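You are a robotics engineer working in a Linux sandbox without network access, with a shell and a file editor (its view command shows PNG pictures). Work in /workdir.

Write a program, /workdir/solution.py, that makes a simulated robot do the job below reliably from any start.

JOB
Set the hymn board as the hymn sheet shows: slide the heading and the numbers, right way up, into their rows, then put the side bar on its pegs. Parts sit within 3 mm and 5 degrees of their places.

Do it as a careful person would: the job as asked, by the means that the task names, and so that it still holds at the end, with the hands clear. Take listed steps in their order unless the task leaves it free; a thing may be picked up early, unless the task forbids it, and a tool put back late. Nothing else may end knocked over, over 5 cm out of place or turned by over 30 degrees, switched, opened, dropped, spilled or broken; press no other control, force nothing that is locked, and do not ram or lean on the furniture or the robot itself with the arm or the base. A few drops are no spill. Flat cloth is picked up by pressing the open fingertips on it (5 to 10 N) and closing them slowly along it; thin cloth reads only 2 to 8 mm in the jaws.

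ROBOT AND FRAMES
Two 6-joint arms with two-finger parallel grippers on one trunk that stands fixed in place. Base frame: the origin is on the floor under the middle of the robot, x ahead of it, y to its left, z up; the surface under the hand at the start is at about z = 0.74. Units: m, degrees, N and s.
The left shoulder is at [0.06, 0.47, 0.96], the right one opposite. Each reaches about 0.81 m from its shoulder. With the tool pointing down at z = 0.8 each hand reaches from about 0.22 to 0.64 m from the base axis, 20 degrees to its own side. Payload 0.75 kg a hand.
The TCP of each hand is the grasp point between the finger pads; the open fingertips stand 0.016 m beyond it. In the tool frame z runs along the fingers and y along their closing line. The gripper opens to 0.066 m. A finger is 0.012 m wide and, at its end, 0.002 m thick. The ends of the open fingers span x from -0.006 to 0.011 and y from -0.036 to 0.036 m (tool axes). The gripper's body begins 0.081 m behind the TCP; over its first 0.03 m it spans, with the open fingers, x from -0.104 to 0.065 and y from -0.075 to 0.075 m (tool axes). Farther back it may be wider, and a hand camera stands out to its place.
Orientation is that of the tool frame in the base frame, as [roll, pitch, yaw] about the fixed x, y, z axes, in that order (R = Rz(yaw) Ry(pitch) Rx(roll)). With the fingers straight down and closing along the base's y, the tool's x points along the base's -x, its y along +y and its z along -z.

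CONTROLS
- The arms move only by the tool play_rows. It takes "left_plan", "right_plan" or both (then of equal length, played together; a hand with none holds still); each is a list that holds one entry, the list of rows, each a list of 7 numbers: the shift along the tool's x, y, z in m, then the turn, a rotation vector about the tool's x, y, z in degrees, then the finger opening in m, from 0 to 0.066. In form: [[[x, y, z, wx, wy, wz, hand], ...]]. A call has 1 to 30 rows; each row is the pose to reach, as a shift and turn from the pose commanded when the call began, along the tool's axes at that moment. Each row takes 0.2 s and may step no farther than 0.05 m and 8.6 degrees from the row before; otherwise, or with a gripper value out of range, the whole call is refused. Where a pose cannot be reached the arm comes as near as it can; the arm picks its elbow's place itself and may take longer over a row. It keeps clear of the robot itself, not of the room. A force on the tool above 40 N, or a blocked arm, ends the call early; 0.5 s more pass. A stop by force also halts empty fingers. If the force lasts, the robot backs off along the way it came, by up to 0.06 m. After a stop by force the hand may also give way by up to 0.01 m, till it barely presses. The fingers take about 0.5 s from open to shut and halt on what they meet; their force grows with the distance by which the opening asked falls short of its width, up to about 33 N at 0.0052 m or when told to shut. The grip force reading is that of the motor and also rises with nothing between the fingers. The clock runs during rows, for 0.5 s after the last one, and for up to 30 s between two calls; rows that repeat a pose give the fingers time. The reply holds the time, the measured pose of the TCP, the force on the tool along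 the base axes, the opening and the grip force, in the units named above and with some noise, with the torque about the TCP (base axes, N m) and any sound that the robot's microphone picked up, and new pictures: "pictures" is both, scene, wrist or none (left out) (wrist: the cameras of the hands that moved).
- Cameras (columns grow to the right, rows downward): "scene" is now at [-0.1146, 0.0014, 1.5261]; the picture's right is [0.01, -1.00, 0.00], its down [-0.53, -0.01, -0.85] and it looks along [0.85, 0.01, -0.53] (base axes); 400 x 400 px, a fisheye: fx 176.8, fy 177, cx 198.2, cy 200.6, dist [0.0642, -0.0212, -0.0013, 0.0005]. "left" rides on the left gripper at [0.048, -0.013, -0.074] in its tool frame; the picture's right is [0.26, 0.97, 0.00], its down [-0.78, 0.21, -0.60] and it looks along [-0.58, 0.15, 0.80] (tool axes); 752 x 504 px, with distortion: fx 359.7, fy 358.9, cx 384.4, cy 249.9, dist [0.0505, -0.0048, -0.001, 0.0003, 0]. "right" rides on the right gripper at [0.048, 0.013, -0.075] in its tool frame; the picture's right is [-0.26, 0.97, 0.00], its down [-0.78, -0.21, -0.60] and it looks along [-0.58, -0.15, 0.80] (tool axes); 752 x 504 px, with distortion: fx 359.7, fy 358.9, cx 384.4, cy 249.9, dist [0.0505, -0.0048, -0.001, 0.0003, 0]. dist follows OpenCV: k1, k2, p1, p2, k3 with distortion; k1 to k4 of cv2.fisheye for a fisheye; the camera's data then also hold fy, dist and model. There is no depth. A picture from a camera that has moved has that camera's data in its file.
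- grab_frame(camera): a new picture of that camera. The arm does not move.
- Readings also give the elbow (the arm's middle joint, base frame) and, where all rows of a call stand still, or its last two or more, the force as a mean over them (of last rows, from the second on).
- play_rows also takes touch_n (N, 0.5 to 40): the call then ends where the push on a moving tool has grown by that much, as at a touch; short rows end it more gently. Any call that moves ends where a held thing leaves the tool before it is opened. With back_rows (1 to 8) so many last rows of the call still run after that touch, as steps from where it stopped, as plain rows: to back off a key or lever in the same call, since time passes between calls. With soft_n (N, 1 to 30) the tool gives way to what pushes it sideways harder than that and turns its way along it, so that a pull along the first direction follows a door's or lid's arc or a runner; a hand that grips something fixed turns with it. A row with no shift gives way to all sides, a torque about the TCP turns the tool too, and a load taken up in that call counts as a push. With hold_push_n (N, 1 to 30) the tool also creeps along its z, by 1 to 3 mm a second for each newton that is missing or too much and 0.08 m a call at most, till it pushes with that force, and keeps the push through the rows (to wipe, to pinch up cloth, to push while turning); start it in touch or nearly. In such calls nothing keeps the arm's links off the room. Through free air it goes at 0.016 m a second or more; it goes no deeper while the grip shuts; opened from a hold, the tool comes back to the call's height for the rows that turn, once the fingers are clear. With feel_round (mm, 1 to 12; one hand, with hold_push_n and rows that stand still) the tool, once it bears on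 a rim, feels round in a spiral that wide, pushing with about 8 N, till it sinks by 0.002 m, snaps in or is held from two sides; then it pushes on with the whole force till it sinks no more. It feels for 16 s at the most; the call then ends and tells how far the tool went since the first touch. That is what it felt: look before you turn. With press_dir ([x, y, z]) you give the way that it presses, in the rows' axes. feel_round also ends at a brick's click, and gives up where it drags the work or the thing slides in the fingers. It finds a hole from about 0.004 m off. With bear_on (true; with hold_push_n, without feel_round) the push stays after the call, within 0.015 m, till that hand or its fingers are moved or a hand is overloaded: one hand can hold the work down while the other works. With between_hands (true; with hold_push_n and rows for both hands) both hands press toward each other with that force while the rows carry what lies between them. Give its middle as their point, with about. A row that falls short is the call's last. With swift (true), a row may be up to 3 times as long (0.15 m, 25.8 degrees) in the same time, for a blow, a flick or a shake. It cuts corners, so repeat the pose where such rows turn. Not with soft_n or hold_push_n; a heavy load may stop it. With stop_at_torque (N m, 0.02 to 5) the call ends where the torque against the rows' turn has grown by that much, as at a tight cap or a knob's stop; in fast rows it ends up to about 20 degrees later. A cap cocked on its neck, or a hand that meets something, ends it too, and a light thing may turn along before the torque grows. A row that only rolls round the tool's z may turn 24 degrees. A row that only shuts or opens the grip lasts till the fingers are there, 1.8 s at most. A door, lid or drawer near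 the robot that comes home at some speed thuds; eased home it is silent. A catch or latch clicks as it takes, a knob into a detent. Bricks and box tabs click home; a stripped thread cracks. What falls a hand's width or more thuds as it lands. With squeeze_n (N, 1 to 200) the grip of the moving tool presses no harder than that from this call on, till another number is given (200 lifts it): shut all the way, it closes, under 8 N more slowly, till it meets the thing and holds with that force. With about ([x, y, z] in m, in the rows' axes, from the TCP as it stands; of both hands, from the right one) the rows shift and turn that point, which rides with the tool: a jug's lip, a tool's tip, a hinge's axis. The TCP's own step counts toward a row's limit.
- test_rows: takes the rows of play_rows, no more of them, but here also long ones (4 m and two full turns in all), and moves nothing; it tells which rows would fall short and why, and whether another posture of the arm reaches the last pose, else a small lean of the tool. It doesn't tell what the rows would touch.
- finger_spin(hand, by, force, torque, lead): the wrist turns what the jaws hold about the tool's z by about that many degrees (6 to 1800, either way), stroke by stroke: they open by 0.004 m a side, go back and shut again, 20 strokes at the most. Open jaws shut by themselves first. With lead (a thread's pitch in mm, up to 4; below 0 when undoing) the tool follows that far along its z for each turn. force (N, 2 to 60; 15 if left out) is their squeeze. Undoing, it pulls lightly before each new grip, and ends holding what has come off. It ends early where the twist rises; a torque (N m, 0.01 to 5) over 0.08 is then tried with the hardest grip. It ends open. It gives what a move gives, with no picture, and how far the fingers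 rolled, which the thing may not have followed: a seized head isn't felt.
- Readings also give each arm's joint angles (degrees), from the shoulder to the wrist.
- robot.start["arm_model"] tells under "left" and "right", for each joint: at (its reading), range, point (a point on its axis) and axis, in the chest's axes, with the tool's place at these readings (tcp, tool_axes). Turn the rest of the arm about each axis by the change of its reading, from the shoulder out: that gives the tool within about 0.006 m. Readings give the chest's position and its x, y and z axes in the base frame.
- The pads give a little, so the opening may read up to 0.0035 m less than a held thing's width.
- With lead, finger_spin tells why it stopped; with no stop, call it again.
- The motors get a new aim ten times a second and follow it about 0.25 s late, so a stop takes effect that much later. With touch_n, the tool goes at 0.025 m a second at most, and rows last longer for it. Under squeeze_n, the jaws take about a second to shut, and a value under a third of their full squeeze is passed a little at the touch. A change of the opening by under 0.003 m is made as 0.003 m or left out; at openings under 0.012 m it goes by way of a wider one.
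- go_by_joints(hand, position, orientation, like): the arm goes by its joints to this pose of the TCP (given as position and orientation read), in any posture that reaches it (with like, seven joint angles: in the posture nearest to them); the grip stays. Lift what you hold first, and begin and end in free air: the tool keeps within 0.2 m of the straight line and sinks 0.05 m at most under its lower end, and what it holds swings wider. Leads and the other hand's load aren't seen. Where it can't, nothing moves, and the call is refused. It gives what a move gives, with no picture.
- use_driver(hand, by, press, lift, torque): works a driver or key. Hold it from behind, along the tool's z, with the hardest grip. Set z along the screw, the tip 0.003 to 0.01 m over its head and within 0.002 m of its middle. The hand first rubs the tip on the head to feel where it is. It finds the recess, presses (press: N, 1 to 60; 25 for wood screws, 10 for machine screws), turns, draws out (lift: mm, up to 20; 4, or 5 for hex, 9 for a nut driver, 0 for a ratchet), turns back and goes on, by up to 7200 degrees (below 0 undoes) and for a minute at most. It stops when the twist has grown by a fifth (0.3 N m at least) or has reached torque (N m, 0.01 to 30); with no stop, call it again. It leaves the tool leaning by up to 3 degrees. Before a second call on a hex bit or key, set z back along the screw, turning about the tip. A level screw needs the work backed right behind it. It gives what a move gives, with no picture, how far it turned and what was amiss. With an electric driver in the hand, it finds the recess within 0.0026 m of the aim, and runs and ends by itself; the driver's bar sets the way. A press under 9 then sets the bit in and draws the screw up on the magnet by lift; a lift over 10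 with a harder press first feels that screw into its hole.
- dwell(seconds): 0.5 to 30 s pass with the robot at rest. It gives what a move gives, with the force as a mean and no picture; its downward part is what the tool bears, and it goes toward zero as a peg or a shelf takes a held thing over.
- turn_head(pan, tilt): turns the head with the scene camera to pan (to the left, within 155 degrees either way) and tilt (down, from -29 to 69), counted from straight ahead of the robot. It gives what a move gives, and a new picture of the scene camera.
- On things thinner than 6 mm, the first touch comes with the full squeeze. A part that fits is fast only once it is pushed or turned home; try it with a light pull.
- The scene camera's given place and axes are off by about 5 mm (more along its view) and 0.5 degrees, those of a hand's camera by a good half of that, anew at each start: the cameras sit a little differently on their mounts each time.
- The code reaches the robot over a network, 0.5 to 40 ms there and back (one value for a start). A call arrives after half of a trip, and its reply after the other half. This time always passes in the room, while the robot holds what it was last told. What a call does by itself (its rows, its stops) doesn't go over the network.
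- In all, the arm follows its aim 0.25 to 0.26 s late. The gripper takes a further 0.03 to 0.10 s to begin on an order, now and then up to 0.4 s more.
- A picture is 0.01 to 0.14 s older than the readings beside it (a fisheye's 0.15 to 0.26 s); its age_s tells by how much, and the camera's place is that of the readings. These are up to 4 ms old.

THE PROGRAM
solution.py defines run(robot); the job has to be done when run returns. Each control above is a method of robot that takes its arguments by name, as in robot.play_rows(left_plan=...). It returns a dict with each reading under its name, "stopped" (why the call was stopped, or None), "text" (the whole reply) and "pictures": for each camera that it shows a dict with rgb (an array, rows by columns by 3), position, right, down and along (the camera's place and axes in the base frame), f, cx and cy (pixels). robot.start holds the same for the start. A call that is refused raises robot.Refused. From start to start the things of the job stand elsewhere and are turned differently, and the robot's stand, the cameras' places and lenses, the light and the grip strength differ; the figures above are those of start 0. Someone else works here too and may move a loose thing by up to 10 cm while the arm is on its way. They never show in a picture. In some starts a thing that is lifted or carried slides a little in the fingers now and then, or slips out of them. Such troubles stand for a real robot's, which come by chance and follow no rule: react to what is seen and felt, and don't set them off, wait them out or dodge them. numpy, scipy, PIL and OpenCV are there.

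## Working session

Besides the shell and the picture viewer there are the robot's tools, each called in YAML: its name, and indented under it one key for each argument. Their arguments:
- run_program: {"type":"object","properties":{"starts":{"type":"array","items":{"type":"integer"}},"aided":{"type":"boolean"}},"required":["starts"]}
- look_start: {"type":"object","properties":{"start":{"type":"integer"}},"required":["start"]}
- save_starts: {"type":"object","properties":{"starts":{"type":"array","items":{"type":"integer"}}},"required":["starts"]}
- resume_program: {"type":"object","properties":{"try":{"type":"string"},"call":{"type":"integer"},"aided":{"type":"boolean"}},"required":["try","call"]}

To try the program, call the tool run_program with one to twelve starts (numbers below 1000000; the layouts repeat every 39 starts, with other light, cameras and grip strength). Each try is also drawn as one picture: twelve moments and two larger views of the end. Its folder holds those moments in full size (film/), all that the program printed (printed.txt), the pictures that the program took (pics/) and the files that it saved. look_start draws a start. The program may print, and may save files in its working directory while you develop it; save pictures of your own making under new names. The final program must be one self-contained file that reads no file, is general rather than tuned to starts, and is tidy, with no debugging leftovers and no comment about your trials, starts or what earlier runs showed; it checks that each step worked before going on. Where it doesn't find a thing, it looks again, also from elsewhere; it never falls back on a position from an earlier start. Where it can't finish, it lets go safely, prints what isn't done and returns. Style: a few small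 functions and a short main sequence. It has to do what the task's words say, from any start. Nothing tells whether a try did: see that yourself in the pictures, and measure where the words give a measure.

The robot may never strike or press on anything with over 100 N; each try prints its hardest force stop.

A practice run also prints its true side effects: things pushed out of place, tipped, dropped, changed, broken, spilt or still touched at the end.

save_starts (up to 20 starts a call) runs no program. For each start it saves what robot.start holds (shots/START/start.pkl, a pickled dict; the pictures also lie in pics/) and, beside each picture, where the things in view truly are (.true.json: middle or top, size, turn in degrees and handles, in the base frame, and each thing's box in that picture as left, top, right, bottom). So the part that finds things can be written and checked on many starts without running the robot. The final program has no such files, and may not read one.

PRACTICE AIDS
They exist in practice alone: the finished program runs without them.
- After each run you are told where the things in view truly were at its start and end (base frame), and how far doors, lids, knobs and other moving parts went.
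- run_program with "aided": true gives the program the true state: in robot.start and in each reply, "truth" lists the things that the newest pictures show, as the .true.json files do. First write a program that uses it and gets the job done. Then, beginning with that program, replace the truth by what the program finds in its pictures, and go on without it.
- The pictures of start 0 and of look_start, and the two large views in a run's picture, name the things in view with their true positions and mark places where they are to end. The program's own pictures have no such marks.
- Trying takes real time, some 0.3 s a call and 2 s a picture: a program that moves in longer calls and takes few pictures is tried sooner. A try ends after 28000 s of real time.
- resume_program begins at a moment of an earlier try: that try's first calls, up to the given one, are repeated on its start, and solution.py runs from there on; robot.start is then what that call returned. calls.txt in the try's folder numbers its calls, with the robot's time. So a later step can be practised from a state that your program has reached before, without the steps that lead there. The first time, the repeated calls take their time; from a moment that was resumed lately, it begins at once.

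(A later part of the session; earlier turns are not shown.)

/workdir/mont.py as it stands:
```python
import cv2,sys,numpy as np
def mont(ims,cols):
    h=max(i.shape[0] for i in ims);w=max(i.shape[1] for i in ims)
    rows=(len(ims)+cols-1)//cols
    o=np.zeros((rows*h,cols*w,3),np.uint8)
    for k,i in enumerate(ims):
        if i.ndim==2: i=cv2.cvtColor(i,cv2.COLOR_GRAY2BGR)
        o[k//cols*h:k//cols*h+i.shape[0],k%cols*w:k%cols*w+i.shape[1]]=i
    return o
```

```bash
cd /workdir && ls && cat build.sh && cat src/a_head.py src/b_shapes.py
```

```text
D.pkl
D2.pkl
ba.py
ba2.py
build.sh
cal.py
dev.py
f2.py
feas.py
fitboard.py
fitfing.py
geo.py
kin.py
lib.py
mont.py
pb.pkl
pf.pkl
pics
pl.py
runs
shots
solution.py
src
st.py
start0
t1.py
t2.py
t3.py
t4.py
t5.py
t6.py
truthlib.py
v
vl.py
x1.py
x2.py
x3.py
x4.py
x5.py
x6.py
x7.py
xlib.py
#!/bin/bash
# usage: build.sh [extra files]
cd /workdir; cat src/[a-z]_*.py "$@" > solution.py; cat src/[a-z]_*.py > lib.py; python3 -c "import ast;ast.parse(open('solution.py').read())"
"""Sets the hymn board from the hymn sheet and closes it with the side bar.

Lengths are in mm and angles in degrees; a pose is a 4 x 4 matrix in the base frame. In the frame
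of the board and of every part, x runs to the reader's right, y to the top and z out of the face.
"""
import itertools

import cv2
import numpy as np
from scipy.optimize import least_squares, linear_sum_assignment
from scipy.spatial.transform import Rotation


class Trouble(Exception):
    """A step did not work."""


# ---------------------------------------------------------------- poses

def shift(x=0.0, y=0.0, z=0.0):
    pose = np.eye(4)
    pose[:3, 3] = x, y, z
    return pose


def turn(axis, angle):
    i, j = ("xyz".index(axis) + 1) % 3, ("xyz".index(axis) + 2) % 3
    pose = np.eye(4)
    pose[i, i] = pose[j, j] = np.cos(np.radians(angle))
    pose[j, i] = np.sin(np.radians(angle))
    pose[i, j] = -pose[j, i]
    return pose


def twist(six):
    """The pose for a shift and a rotation vector."""
    pose = shift(*six[:3])
    pose[:3, :3] = cv2.Rodrigues(np.radians(np.asarray(six[3:], float)))[0]
    return pose


def untwist(pose):
    return np.r_[pose[:3, 3], Rotation.from_matrix(pose[:3, :3]).as_rotvec(degrees=True)]


def inv(pose):
    return np.linalg.inv(pose)


def apply(pose, points):
    return np.asarray(points, float) @ pose[:3, :3].T + pose[:3, 3]


def unit(vectors):
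    return vectors / np.maximum(np.linalg.norm(vectors, axis=-1, keepdims=True), 1e-9)


def yaw_of(pose):
    return np.degrees(np.arctan2(pose[1, 0], pose[0, 0]))


def levelled(pose, z=None):
    return shift(*pose[:2, 3], pose[2, 3] if z is None else z) @ turn("z", yaw_of(pose))


def raised(pose, by):
    return shift(z=by) @ pose


# ---------------------------------------------------------------- shapes

TABLE, FLOOR, RAIL_TOP, LIP_TOP, BOARD_TOP = 740.0, 12.0, 15.0, 18.0, 27.0
PITCH, HOME, LIP_END, EDGE = 61.0, -59.0, 58.0, 108.0
RAILS = -173.7 + PITCH * np.arange(6)
ROWS = (RAILS[:-1] + PITCH / 2)[::-1]
BAR_SEAT = shift(83.5, RAILS.mean(), FLOOR)
PEG_SPAN = 1.5 * PITCH
TIP_Z, TIP_X = 16.2, (-1.8, 8.2)

BACKGROUND, PALE, BROWN, BLACK, GOLD, FINGER = range(6)
COLOURS = np.array([[165, 148, 115], [195, 135, 70], [85, 48, 36], [35, 35, 38], [205, 170, 70], [12, 12, 12]], float)
FACES = np.array([[0, 1, 3, 2], [4, 6, 7, 5], [0, 4, 5, 1], [2, 3, 7, 6], [0, 2, 6, 4], [1, 5, 7, 3]])


def block(x, y, z, top_x=None, top_y=None):
    """The eight corners of a box, whose top may span other ranges than its foot."""
    xs, ys = (x, top_x or x), (y, top_y or y)
    return np.array([[xs[k][i], ys[k][j], z[k]] for i, j, k in itertools.product((0, 1), repeat=3)], float)


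class Shape:
    """Convex blocks of known colours, with points along their edges and round marks on their faces."""

    def __init__(self, blocks, step, marks=(), above=-np.inf):
        self.tones = np.array([tone for tone, _ in blocks])
        self.corners = np.array([corners for _, corners in blocks])
        faces = self.corners[:, FACES]
        normals = unit(np.cross(faces[:, :, 2] - faces[:, :, 0], faces[:, :, 3] - faces[:, :, 1]))
        outward = faces.mean(2) - self.corners.mean(1)[:, None]
        self.normals = normals * np.sign((outward * normals).sum(-1))[..., None]
        self.offsets = (self.normals * faces.mean(2)).sum(-1)
        rows = []
        for number, corners in enumerate(self.corners):
            for a, b in itertools.combinations(range(8), 2):
                sides = [self.normals[number, f] for f in range(6) if a in FACES[f] and b in FACES[f]]
                count = round(np.linalg.norm(corners[b] - corners[a]) / step) if len(sides) == 2 else 0
                rows += [np.r_[corners[a] + (corners[b] - corners[a]) * (k + 0.5) / count,
                               unit(corners[b] - corners[a]), sides[0], sides[1], number] for k in range(count)]
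        rows = np.array([row for row in rows if row[2] > above]).reshape(-1, 13)
        self.points, self.tangents, self.side_a, self.side_b = np.split(rows[:, :12], 4, axis=1)
        self.owner = rows[:, 12].astype(int)
        self.marks = np.array(marks, float).reshape(-1, 11)

    def cast(self, eye, rays):
        """For each ray: how far along it the first block lies (in ray lengths), and which that is."""
        slope = np.einsum("bfk,rk->rbf", self.normals, rays)
        depth = (self.offsets - self.normals @ eye) / np.where(np.abs(slope) < 1e-9, 1e-9, slope)
        enter, leave = np.where(slope < 0, depth, -1e9).max(2), np.where(slope >= 0, depth, 1e9).min(2)
        enter = np.where((enter < leave) & (leave > 0), enter, np.inf)
        return enter.min(1), enter.argmin(1)


def mark(outline, z, inside, outside, step):
    """Edge points of a flat mark, given counter-clockwise: place, tangent, outward normal, colours."""
    rows = []
    for a, b in zip(np.array(outline, float), np.roll(outline, -1, axis=0)):
        count, (dx, dy) = max(1, round(np.linalg.norm(b - a) / step)), unit(b - a)
        rows += [[*(a + (b - a) * (k + 0.5) / count), z, dx, dy, 0, dy, -dx, 0, inside, outside] for k in range(count)]
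    return rows


def board_shape():
    low, high = RAILS[0] - 4, RAILS[-1] + 4
    gable = block((-EDGE, EDGE), (high, 177.5), (0, FLOOR))
    gable[[2, 3, 6, 7], 0] *= 0.001
    blocks = [(PALE, block((-EDGE, EDGE), (low, high), (0, FLOOR))), (PALE, gable),
              (BROWN, block((-EDGE, HOME), (low, high), (FLOOR, BOARD_TOP - 0.5)))]
    for y in RAILS:
        blocks += [(BROWN, block((HOME, EDGE - 0.5), (y - 3.9, y + 3.9), (FLOOR, FLOOR + 1.8))),
                   (BROWN, block((HOME, EDGE - 0.5), (y - 3.9, y + 3.9), (FLOOR + 1.8, RAIL_TOP), top_y=(y - 2.7, y + 2.7))),
                   (BROWN, block((HOME, LIP_END), (max(y - 7, low), min(y + 7, high)), (RAIL_TOP + 0.5, LIP_TOP)))]
    return Shape(blocks, 3.0)


def card_shape(width):
    gold = [(-width / 4, -18.7), (width / 4, -18.7), (width / 4, -15.9), (-width / 4, -15.9)]
    return Shape([(BLACK, block((-width / 2, width / 2), (-26, 26), (0, 3)))], 1.5, mark(gold, 3, GOLD, BLACK, 1.0))


def bar_shape():
    blocks = [(BROWN, block((-24.5, 24.5), (-156.5, 156.5), (4, 15)))]
    ring = 3.5 * np.array([[np.cos(a), np.sin(a)] for a in np.linspace(0, 2 * np.pi, 16, endpoint=False)])
    return Shape(blocks, 2.0, [row for y in (-PEG_SPAN, PEG_SPAN) for row in mark(ring + [0, y], 15, FINGER, BROWN, 1.5)])


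def finger_pair(opening, spans):
    """The blocks of both fingers; each span is given for the finger on the tool's +y side."""
    blocks = [block(*span) + [0, opening / 2, 0] for span in spans]
    return [(FINGER, corners * [1, side, 1]) for corners in blocks for side in (1, -1)]


def fingertips(opening):
    return Shape(finger_pair(opening, [((-12.1, 14.3), (2.9, 14.8), (-13.8, TIP_Z), TIP_X, (0.2, 1.95))]), 1.0, above=-13)


def finger_cover(opening):
    """Blocks that hold the whole fingers, to tell what they hide from the hand's camera."""
    return Shape(finger_pair(opening, [((-31, 25), (3, 38), (-62, TIP_Z + 1), (-2.6, 9), (-0.5, 2.6)),
                                       ((-31, 29), (3, 50), (-70, -30), (-20, 24), (3, 42))]), 500.0)


BOARD, NUMBER, HEADING, BAR = board_shape(), card_shape(38), card_shape(114), bar_shape()
```

```bash
cd /workdir && cat src/c_see.py src/d_arm.py
```

```text
# ---------------------------------------------------------------- pictures

def camera_pose(picture):
    pose = shift(*np.array(picture["position"]) * 1000)
    axes = np.array([picture["right"], picture["down"], picture["along"]]).T
    pose[:3, :3] = Rotation.from_matrix(axes).as_matrix()
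    return pose


class Shot:
    """A picture, the pose of its camera and the things that are known to stand in its view."""

    def __init__(self, picture, pose, cover=()):
        self.lens, self.pose, self.cover = picture, pose, list(cover)
        self.image = cv2.GaussianBlur(picture["rgb"].astype(np.float32), (0, 0), 0.6)

    def project(self, points):
        local, lens = apply(inv(self.pose), points), self.lens
        x, y = np.moveaxis(local[..., :2] / np.maximum(local[..., 2:], 1e-3), -1, 0)
        square = x * x + y * y
        if lens["model"] == "fisheye":
            angle = np.arctan(np.sqrt(square))
            scale = angle * np.polyval([*lens["dist"][::-1], 1], angle ** 2) / np.sqrt(square + 1e-12)
            x, y = x * scale, y * scale
        else:
            k1, k2, p1, p2, k3 = lens["dist"]
            square = np.minimum(square, 3.0)
            scale = np.polyval([k3, k2, k1, 1], square)
            x, y = (x * scale + 2 * p1 * x * y + p2 * (square + 2 * x * x),
                    y * scale + 2 * p2 * x * y + p1 * (square + 2 * y * y))
        return np.stack([lens["f"] * x + lens["cx"], lens["fy"] * y + lens["cy"]], -1)

    def in_view(self, points, cover=()):
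        """Which points lie in the picture with nothing known in front of them."""
        pixels = self.project(points)
        seen = ((pixels > 4) & (pixels < np.array(self.image.shape[1::-1]) - 5)).all(-1)
        for shape, pose in self.cover + list(cover):
            eye = apply(inv(pose), self.pose[:3, 3])
            seen[seen] = shape.cast(eye, apply(inv(pose), points[seen]) - eye)[0] > 1
        return seen

    def sample(self, pixels):
        pixels = pixels.astype(np.float32)
        return cv2.remap(self.image, pixels[..., 0], pixels[..., 1], cv2.INTER_LINEAR)

    def flat_view(self, plane, half, step):
        """The picture on the xy plane of a pose: columns along its x, rows along its y."""
        x, y = np.meshgrid(*(np.arange(-h, h + step / 2, step) for h in half))
        points = apply(plane, np.stack([x, y, 0 * x], -1))
        return self.sample(self.project(points)), points


def visible_edges(shot, shape, pose, cover):
    """The shape's edge points that should show: place, normal in the picture, colour contrast."""
    eye = apply(inv(pose), shot.pose[:3, 3])
    rays = shape.points - eye
    rim = np.flatnonzero(((shape.side_a * rays).sum(1) < 0) != ((shape.side_b * rays).sum(1) < 0))
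    rim = rim[shot.in_view(apply(pose, shape.points[rim]))]
    outward = unit(np.cross(shape.tangents[rim], rays[rim]))
    outward *= np.sign((outward * (shape.side_a + shape.side_b)[rim]).sum(1))[:, None]
    pixel = outward * np.linalg.norm(rays[rim], axis=1, keepdims=True) / shot.lens["f"]
    hits = [shape.cast(eye, rays[rim] + pixel * across) for across in (-2, -0.2, 0.2, 2)]
    tones = [np.where(np.isinf(depth), BACKGROUND, shape.tones[number]) for depth, number in hits]
    clear = (hits[1][1] == shape.owner[rim]) & (tones[0] == tones[1]) & (tones[1] != tones[2]) & (tones[2] == tones[3])
    rows = np.c_[shape.points[rim], shape.tangents[rim], outward, tones[1], tones[2]][clear]
    rows = np.r_[rows, shape.marks]
    for across in (-0.8, 0.8):
        rows = rows[shot.in_view(apply(pose, rows[:, :3] + across * rows[:, 6:9]), cover)]
    here, ahead, outside = (shot.project(apply(pose, rows[:, :3] + 0.1 * by)) for by in (0, rows[:, 3:6], rows[:, 6:9]))
    normals = unit(ahead - here)[:, ::-1] * [1, -1]
    normals *= np.sign((normals * (outside - here)).sum(1))[:, None]
    return rows[:, :3], normals, unit(COLOURS[rows[:, 10].astype(int)] - COLOURS[rows[:, 9].astype(int)])


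def seek_edges(shot, pixels, normals, contrast, reach):
    """How far along each normal the picture shows an edge of that contrast, and whether it shows one."""
    steps = np.arange(-reach - 1, reach + 1.1, 0.5)
    lines = pixels[:, None] + steps[:, None] * normals[:, None]
    colours = sum(shot.sample(lines + along * normals[:, None, ::-1] * [1, -1]) for along in (-1.5, 0, 1.5)) / 3
    level = (colours * contrast[:, None]).sum(-1)
    rise, steps = (level[:, 3:] - level[:, :-3]) / 1.5, steps[:-3] + 0.75
    best = np.clip((rise * np.exp(-0.5 * (steps / reach) ** 2)).argmax(1), 1, len(steps) - 2)
    before, peak, after = (rise[np.arange(len(rise)), best + k] for k in (-1, 0, 1))
    found = (peak >= np.maximum(before, after)) & (peak > 4)
    return steps[best] + 0.25 * (before - after) / np.minimum(before - 2 * peak + after, -1e-6), found


class Fit:
    """A shape laid onto the edges of a picture, starting from a guess that is good to about `doubt`.

    pose: where it lies. share: the part of its visible edges that the picture bears out.
    weight: the information matrix of the pose, for a twist in the shape's own frame.
    """

    def __init__(self, shot, shape, guess, doubt, reach, cover=()):
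        self.pose, self.share, self.count, self.weight = guess, 0.0, 0, np.zeros((6, 6))
        prior = np.diag(1.0 / np.square(doubt))
        for reach in np.r_[np.geomspace(reach, 2.5, 2 + round(reach / 5)), 2.5]:
            points, normals, contrast = visible_edges(shot, shape, self.pose, cover)
            if len(points) < 20:
                self.share = 0.0
                return

            def across(pose):
                return (shot.project(apply(pose, points)) * normals).sum(1)

            gap, found = seek_edges(shot, shot.project(apply(self.pose, points)), normals, contrast, reach)
            edges = across(self.pose) + gap
            slopes = np.stack([across(self.pose @ twist(0.01 * e)) - across(self.pose) for e in np.eye(6)], 1) / 0.01
            for scale in (reach / 2, reach / 3, reach / 4, reach / 5):
                miss = edges - across(self.pose)
                trust = found / (1 + (miss / scale) ** 2) ** 1.5 / (scale ** 2 * 4)
                self.weight = slopes.T @ (slopes * trust[:, None])
                pull = slopes.T @ (trust * miss) - prior @ untwist(inv(guess) @ self.pose)
                self.pose = self.pose @ twist(np.linalg.solve(self.weight + prior, pull))
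            good = found & (np.abs(edges - across(self.pose)) < 1.0)
            self.share, self.count = good.mean(), good.sum()


# ---------------------------------------------------------------- arms

UPPER_ARM, FOREARM, HAND, ELBOW_SET = np.hypot(60, 300), 300.0, 200.0, np.degrees(np.arctan2(60, 300))
DOWN = turn("x", 180)


def joint_frames(side, q):
    frames = [shift(60, 470 * side, 960) @ turn("z", -side * q[0])]
    for link in (turn("y", q[1]), shift(60, 0, 300) @ turn("y", q[2] - 90), turn("x", -side * q[3]),
                 shift(FOREARM) @ turn("y", q[4]), turn("x", -side * q[5]), shift(HAND) @ turn("y", 90)):
        frames.append(frames[-1] @ link)
    return frames


def forward(side, q):
    return joint_frames(side, q)[-1]


def inverse(side, pose):
    """The joint angles for a tool pose; beyond reach, those of the stretched arm."""
    wrist = apply(pose, [0, 0, -HAND]) - [60, 470 * side, 960]
    bend = np.arccos(min(1.0, (wrist @ wrist - UPPER_ARM ** 2 - FOREARM ** 2) / (2 * UPPER_ARM * FOREARM)))
    shoulder = (np.arctan2(np.hypot(*wrist[:2]), wrist[2])
                - np.arctan2(FOREARM * np.sin(bend), UPPER_ARM + FOREARM * np.cos(bend)))
    q = np.degrees([-side * np.arctan2(wrist[1], wrist[0]), shoulder, bend]) + [0, -ELBOW_SET, ELBOW_SET]
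    rest = turn("y", 90 - q[1] - q[2]) @ turn("z", side * q[0]) @ pose @ turn("y", -90)
    roll, pitch, spin = np.degrees([np.arctan2(rest[1, 0], -rest[2, 0]), np.arccos(np.clip(rest[0, 0], -1, 1)),
                                    np.arctan2(rest[0, 1], rest[0, 2])])
    return np.r_[q, -side * roll, pitch, -side * spin]


def gravity_load(side, q):
    """About how much the arm's own weight twists each joint, in N m."""
    frames = joint_frames(side, q)
    masses = [(1, apply(frames[1], [20, 0, 180]), 0.8), (2, apply(frames[2], [190, 0, 0]), 0.75),
              (5, apply(frames[6], [-10, 0, -100]), 0.8)]
    axes = [-side * frames[0][:3, 2], frames[1][:3, 1], frames[2][:3, 1],
            -side * frames[3][:3, 0], frames[4][:3, 1], -side * frames[5][:3, 0]]
    return np.array([sum(np.cross(at - frames[j][:3, 3], [0, 0, -0.00981 * kg]) @ axes[j]
                         for link, at, kg in masses if link >= j) for j in range(6)])


def tool_angles(pose):
    return Rotation.from_matrix((pose @ DOWN)[:3, :3]).as_euler("ZYX", degrees=True)


def hand_pose(heading, lean):
    """A tool at the origin whose camera side faces `heading` and whose fingers lean that way by `lean`."""
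    return turn("z", heading) @ turn("y", -lean) @ DOWN


class Arm:
    """One arm. It makes up for sag and friction in its joints and for the errors of their readings."""

    SAG = np.array([0, 0.155, 0.14, 0.15, 0.15, 0])
    FRICTION = np.array([0.15, 0.15, 0.1, 0.15, 0.15, 0.18])
    LOAD_FRICTION = np.array([0, 0.085, 0.08, 0.05, 0.05, 0])
    BULK = np.array([[x, y, z] for x in (-104, 65) for y in (-30, 30) for z in (-81, -111)]
                    + [[0, 75, -81], [0, -75, -81], [0, 58, -55], [0, -58, -55], [-22, 0, -45], [22, 0, -45]])

    def __init__(self, robot, name):
        self.robot, self.name, self.side = robot, name, 1 if name == "left" else -1
        self.error, self.drift, self.asked = np.zeros(6), np.zeros(6), 66.0
        self.note(robot.start)
        self.stated_mount = inv(forward(self.side, self.q)) @ camera_pose(robot.start["pictures"][name])
        self.mount, self.command = self.stated_mount, None

    def note(self, reply):
        pose = shift(*np.array(reply[self.name + "_position"]) * 1000)
        pose[:3, :3] = Rotation.from_euler("xyz", reply[self.name + "_orientation"], degrees=True).as_matrix()
        self.q, self.opening = inverse(self.side, pose), reply[self.name + "_grip_width"] * 1000
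        self.force = np.array(reply[self.name + "_contact_force"])

    @property
    def pose(self):
        return forward(self.side, self.q + self.error)

    def joints(self, pose):
        return inverse(self.side, pose) - self.error

    def reaches(self, pose):
        """Whether the joints allow the pose, with the hand clear of the robot's platform and of the work."""
        q, bulk = self.joints(pose), apply(pose, self.BULK)
        clear = (bulk[:, 2] > np.where(bulk[:, 0] < 198, 830, TABLE + BOARD_TOP + 8)).all()
        return clear and 30 < q[2] < 150 and abs(q[3]) < 70 and 15 < q[4] < 120 and abs(q[5]) < 168

    def lead(self, q, way):
        """How far the command must lie ahead of each joint that moves the given way (-1, 0 or 1)."""
        load = gravity_load(self.side, q)
        return self.drift - self.SAG * load + way * (self.FRICTION + self.LOAD_FRICTION * np.abs(load))

    def sync(self):
        """Gives the arm its own place as an absolute command, from which later rows count."""
        self.command = forward(self.side, self.q + self.lead(self.q, 0))
        angles = Rotation.from_matrix(self.command[:3, :3]).as_euler("xyz", degrees=True)
        self.note(self.robot.go_by_joints(hand=self.name, position=(self.command[:3, 3] / 1000).tolist(),
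                                          orientation=angles.tolist(), like=np.insert(self.q, 2, 0).tolist()))

    def play(self, commands, **options):
        """Sends joint commands as rows, with more rows in between where a step would be too long."""
        way = [self.command]
        for q in commands:
            last, step = way[-1], untwist(inv(way[-1]) @ forward(self.side, q))
            parts = 1 + int(max(np.linalg.norm(step[:3]) / 48, np.linalg.norm(step[3:]) / 8.3))
            way += [last @ twist(step * (k + 1) / parts) for k in range(parts)]
        for first in range(1, len(way), 30):
            poses = way[first:first + 30]
            rows = [[*(untwist(inv(self.command) @ pose) / [1000, 1000, 1000, 1, 1, 1]).tolist(), self.asked / 1000]
                    for pose in poses]
            reply = self.robot.play_rows(**{self.name + "_plan": [rows]}, pictures="none", **options)
            self.command = poses[-1]
            self.note(reply)
            if reply["stopped"]:
                self.sync()
                raise Trouble(f"the {self.name} arm was stopped: {reply['stopped']}")

    def follow(self, path):
        """Moves through joint angles, one set a row; returns the way that each joint went last."""
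        commands, way = [], np.zeros(6)
        for before, q, after in zip([self.q] + path, path, path[1:] + path[-1:]):
            way = np.where(np.abs(after - before) > 0.02, np.sign(after - before), way)
            commands.append(q + self.lead(q, way))
        self.play(commands + commands[-1:])
        return way

    def line(self, start, end, speed):
        """Joint angles along a straight, smoothly timed move; the wrist turns the way its range allows."""
        angles, goal = tool_angles(start), tool_angles(end)
        spin = self.joints(end) - self.joints(start)
        expected = self.side * (spin[5] - spin[0])
        goal[0] += 360 * round((expected - goal[0] + angles[0]) / 360)
        travel = end[:3, 3] - start[:3, 3]
        count = int(max(np.linalg.norm(travel) / speed * 5, np.linalg.norm(goal - angles) / 4.5, 2)) + 1
        path = []
        for part in (1 - np.cos(np.pi * np.arange(1, count + 1) / count)) / 2:
            pose = shift(*start[:3, 3] + part * travel)
            pose[:3, :3] = Rotation.from_euler("ZYX", angles + part * (goal - angles), degrees=True).as_matrix()
            path.append(self.joints(pose @ DOWN))
        return path

    def slide(self, *poses, speed=30):
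        """Moves through poses that may touch the work, or lie a little inside it."""
        corners = (self.pose,) + poses
        return self.follow([q for start, end in zip(corners, corners[1:]) for q in self.line(start, end, speed)])

    def move(self, *poses, speed=110):
        """Moves through free air, checks the arrival and learns how far the joints trail their commands."""
        for _ in range(2):
            start, way = self.q, self.slide(*poses, speed=speed)
            miss = self.joints(poses[-1]) - self.q
            if np.linalg.norm(poses[-1][:3, 3] - self.pose[:3, 3]) < 12 and np.abs(miss).max() < 4:
                self.drift += 0.15 * (way * (self.q - start) > 0.5) * np.clip(miss, -0.5, 0.5)
                return
            self.sync()
            poses = poses[-1:]
        raise Trouble(f"the {self.name} arm did not get where it was sent")

    def settle(self, pose, within, frame, point=(3, 0, TIP_Z), tries=12):
        """Nudges a point of the tool to where `pose` has it, within so many mm along the axes of `frame`.

        The joints stick and slip, so each nudge moves as few of them as will do.
        """
        def miss_at(q):
            now = forward(self.side, q + self.error)
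            return np.r_[frame[:3, :3].T @ (apply(pose, point) - apply(now, point)) / within,
                         untwist(inv(now) @ pose)[3:] / 0.7]

        for _ in range(tries):
            miss = miss_at(self.q)
            if np.abs(miss).max() < 1:
                return True
            slopes = np.stack([miss - miss_at(self.q + 0.1 * e) for e in np.eye(6)], 1) / 0.1
            choices = [np.linalg.lstsq(slopes * used, miss, rcond=None)[0] * used
                       for used in itertools.product((0, 1), repeat=6) if any(used)]
            nudge = min(choices, key=lambda c: np.sum((miss - slopes @ c) ** 2) + 0.35 * np.count_nonzero(c))
            way, command, rest = np.sign(nudge), inverse(self.side, self.command), self.q + self.lead(self.q, 0)
            slack = np.maximum(way * (command - rest), 0.7 * (self.lead(self.q, 1) - self.lead(self.q, 0)))
            goal = np.where(way == 0, command, rest + way * (slack + np.maximum(np.abs(nudge), 0.06)))
            self.play([(command + goal) / 2, goal, goal])
        return np.abs(miss_at(self.q)).max() < 1

    def grip(self, opening, **options):
        self.asked = opening
        self.play([inverse(self.side, self.command)] * 4, **options)

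    def look(self):
        picture = self.robot.grab_frame(camera=self.name)["pictures"][self.name]
        self.q = inverse(self.side, camera_pose(picture) @ inv(self.stated_mount))
        return Shot(picture, self.pose @ self.mount, [(finger_cover(self.opening), self.pose)])
```

```bash
cd /workdir && cat src/e_calibrate.py dev.py vl.py truthlib.py
```

```text
# ---------------------------------------------------------------- calibration

def view_pose(arm, point, heading, lean, distance):
    """The tool pose from which the camera has `point` in the clear part of its picture."""
    hand = hand_pose(heading, lean)
    return shift(*point - apply(hand @ arm.stated_mount, distance * unit(np.array([0, -0.27, 1])))) @ hand


def fit_mount(arm, picture):
    """Finds where the camera truly sits on the hand, from the fingertips in its picture."""
    fit = Fit(Shot(picture, arm.mount), fingertips(arm.opening), np.eye(4), (4, 3, 4, 0.25, 0.25, 0.25), 25)
    arm.mount = inv(fit.pose) @ arm.mount
    return fit


def solve_errors(arm, sightings, board):
    """Joint errors and camera mount that put the board in one level place in all pictures."""
    doubt = np.r_[0.5, 0.5, 0.5, 1.5, 1.5, 1.5, 0.3, 0.3, 0.3, 0.2, 0.2, 0.2, 100, 100, 0.5, 30]

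    def misfit(x):
        place = board @ twist([*x[12:15], 0, 0, x[15]])
        misses = [root @ untwist(inv(forward(arm.side, q + x[:6]) @ arm.mount @ twist(x[6:12]) @ seen) @ place)
                  for q, seen, root in sightings]
        return np.r_[np.ravel(misses), x / doubt]

    best = least_squares(misfit, np.r_[arm.error, np.zeros(10)], loss="soft_l1", x_scale=np.minimum(doubt, 2))
    return best.x[:6], arm.mount @ twist(best.x[6:12]), board @ twist([*best.x[12:15], 0, 0, best.x[15]]), best.fun


def sighting(arm, shot, fit):
    spread = np.linalg.inv(fit.weight + 1e-6 * np.eye(6)) + np.diag([0.3, 0.3, 0.3, 0.08, 0.08, 0.08]) ** 2
    return arm.q, inv(shot.pose) @ fit.pose, np.linalg.cholesky(np.linalg.inv(spread)).T


def search(shot, shape, guess, spread, enough):
    """The best fit from guesses that are strewn ever wider round the given one."""
    fits, chance = [], np.random.default_rng(0)
    for scale in np.linspace(0, 1, 40):
        start = guess @ twist(scale * spread * chance.uniform(-1, 1, 6) * [1, 1, 0.3, 0, 0, 0.15])
        fits.append(Fit(shot, shape, start, (10, 10, 6, 3, 3, 3), 20))
        if fits[-1].share > enough:
            break
    return max(fits, key=lambda fit: fit.share)


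import pickle
np.set_printoptions(suppress=True, linewidth=200, precision=2)
LOG = []


class Spy:
    def __init__(self, robot):
        self.r, self.start, self.Refused, self.n = robot, robot.start, robot.Refused, 0

    def __getattr__(self, name):
        def call(**k):
            r = getattr(self.r, name)(**k)
            self.n += 1
            LOG.append(dict(kind='call', n=self.n, name=name, args=k, r={a: b for a, b in r.items() if a != 'pictures'}))
            return r
        return call


_play = Arm.play
def play(self, commands, **o):
    q0 = self.q
    try:
        return _play(self, commands, **o)
    finally:
        LOG.append(dict(kind='play', h=self.name, q0=q0, cmds=np.array(commands), q=self.q, force=self.force, drift=self.drift.copy(), opening=self.opening))
Arm.play = play
_follow = Arm.follow
def follow(self, path, *a, **k):
    q0 = self.q
    r = _follow(self, path, *a, **k)
    LOG.append(dict(kind='follow', h=self.name, q0=q0, path=np.array(path), q=self.q, way=r, cmd=inverse(self.side, self.command), force=self.force))
    return r
Arm.follow = follow
_look = Arm.look
def look(self, tag=''):
    s = _look(self)
    LOG.append(dict(kind='look', tag=tag, h=self.name, q=self.q, pose=s.pose, tool=self.pose, opening=self.opening, n=self.robot.n, pic=s.lens))
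    return s
Arm.look = look


def dump():
    pickle.dump(LOG, open('log.pkl', 'wb'))


def truth(robot, name):
    t = robot.start['truth']
    t = t['things'] if isinstance(t, dict) else t
    return [shift(x['centre'][0] * 1000, x['centre'][1] * 1000, x['foot_top_z'][0] * 1000) @ turn('z', x['yaw']) for x in t if x['name'] == name]


def flat(p):
    return np.r_[p[:3, 3], Rotation.from_matrix(p[:3, :3]).as_euler('xyz', degrees=True)]


def preset(robot):
    """Start 0 calibration."""
    arms = [Arm(robot, 'left'), Arm(robot, 'right')]
    for a, e, m, b in zip(arms, ([0, -0.37, 0.12, 0.08, -1.23, -1.2], [0, -0.27, 0.42, 1.42, -1.5, 0.4]),
                          ([-1.13, -1.65, -9.16, 0.07, -0.11, -0.05], [0.66, -0.24, -4.7, -0.38, 0.08, 0.05]),
                          ((452.5, 60, -97.3), (448, 65.8, -97.5))):
        a.error, a.mount = np.array(e), a.stated_mount @ twist(m)
        a.board = shift(b[0], b[1], 740) @ turn('z', b[2])
        a.sync()
        a.park = shift(300, 380 * a.side, 960) @ hand_pose(40 * a.side, 0)
        a.move(a.park, speed=200)
    return arms
def grip_on(heading, lean, x=0.0, y=0.0, z=0.0):
    hand = hand_pose(heading, lean)
    tips = apply(hand, [[TIP_X[0], 0, TIP_Z], [TIP_X[1], 0, TIP_Z]])
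    share = np.clip(0.5 - lean / 100, 0.15, 0.85)
    middle = tips[0] + share * (tips[1] - tips[0])
    return shift(x - middle[0], y - middle[1], z - tips[:, 2].min()) @ hand


def see_board(a, cover=(), tag=''):
    s = a.look(tag)
    f = Fit(s, BOARD, a.board, (3, 3, 1, 0.3, 0.3, 1), 8, cover)
    a.board = f.pose
    return s, f


import pickle,cv2,numpy as np,sys
from mont import mont
L=pickle.load(open(f'runs/{sys.argv[1]}/log.pkl','rb'))
P=[l for l in L if l['kind']=='look']
if len(sys.argv)==2: print([(i,l['tag'],l['n']) for i,l in enumerate(P)]); sys.exit()
idx=[int(a) for a in sys.argv[2].split(',')]; sc=float(sys.argv[3]) if len(sys.argv)>3 else .66; cols=int(sys.argv[4]) if len(sys.argv)>4 else 3
ims=[]
for i in idx:
    im=cv2.resize((255*(P[i]['pic']['rgb'][:,:,::-1]/255.)**.7).astype(np.uint8),None,fx=sc,fy=sc,interpolation=cv2.INTER_AREA)
    cv2.putText(im,f"{i} {P[i]['tag']} {P[i]['h'][0]}",(5,18),0,.6,(0,255,0),2); ims.append(im)
cv2.imwrite('v/a.png',mont(ims,cols))
import json,glob,numpy as np
def things(s):
    out={}
    for f in glob.glob(f'/workdir/shots/{s}/pics/*.true.json'):
        for t in json.load(open(f))['things']: out[(t['name'],tuple(t['centre']))]=t
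    return list(out.values())
```

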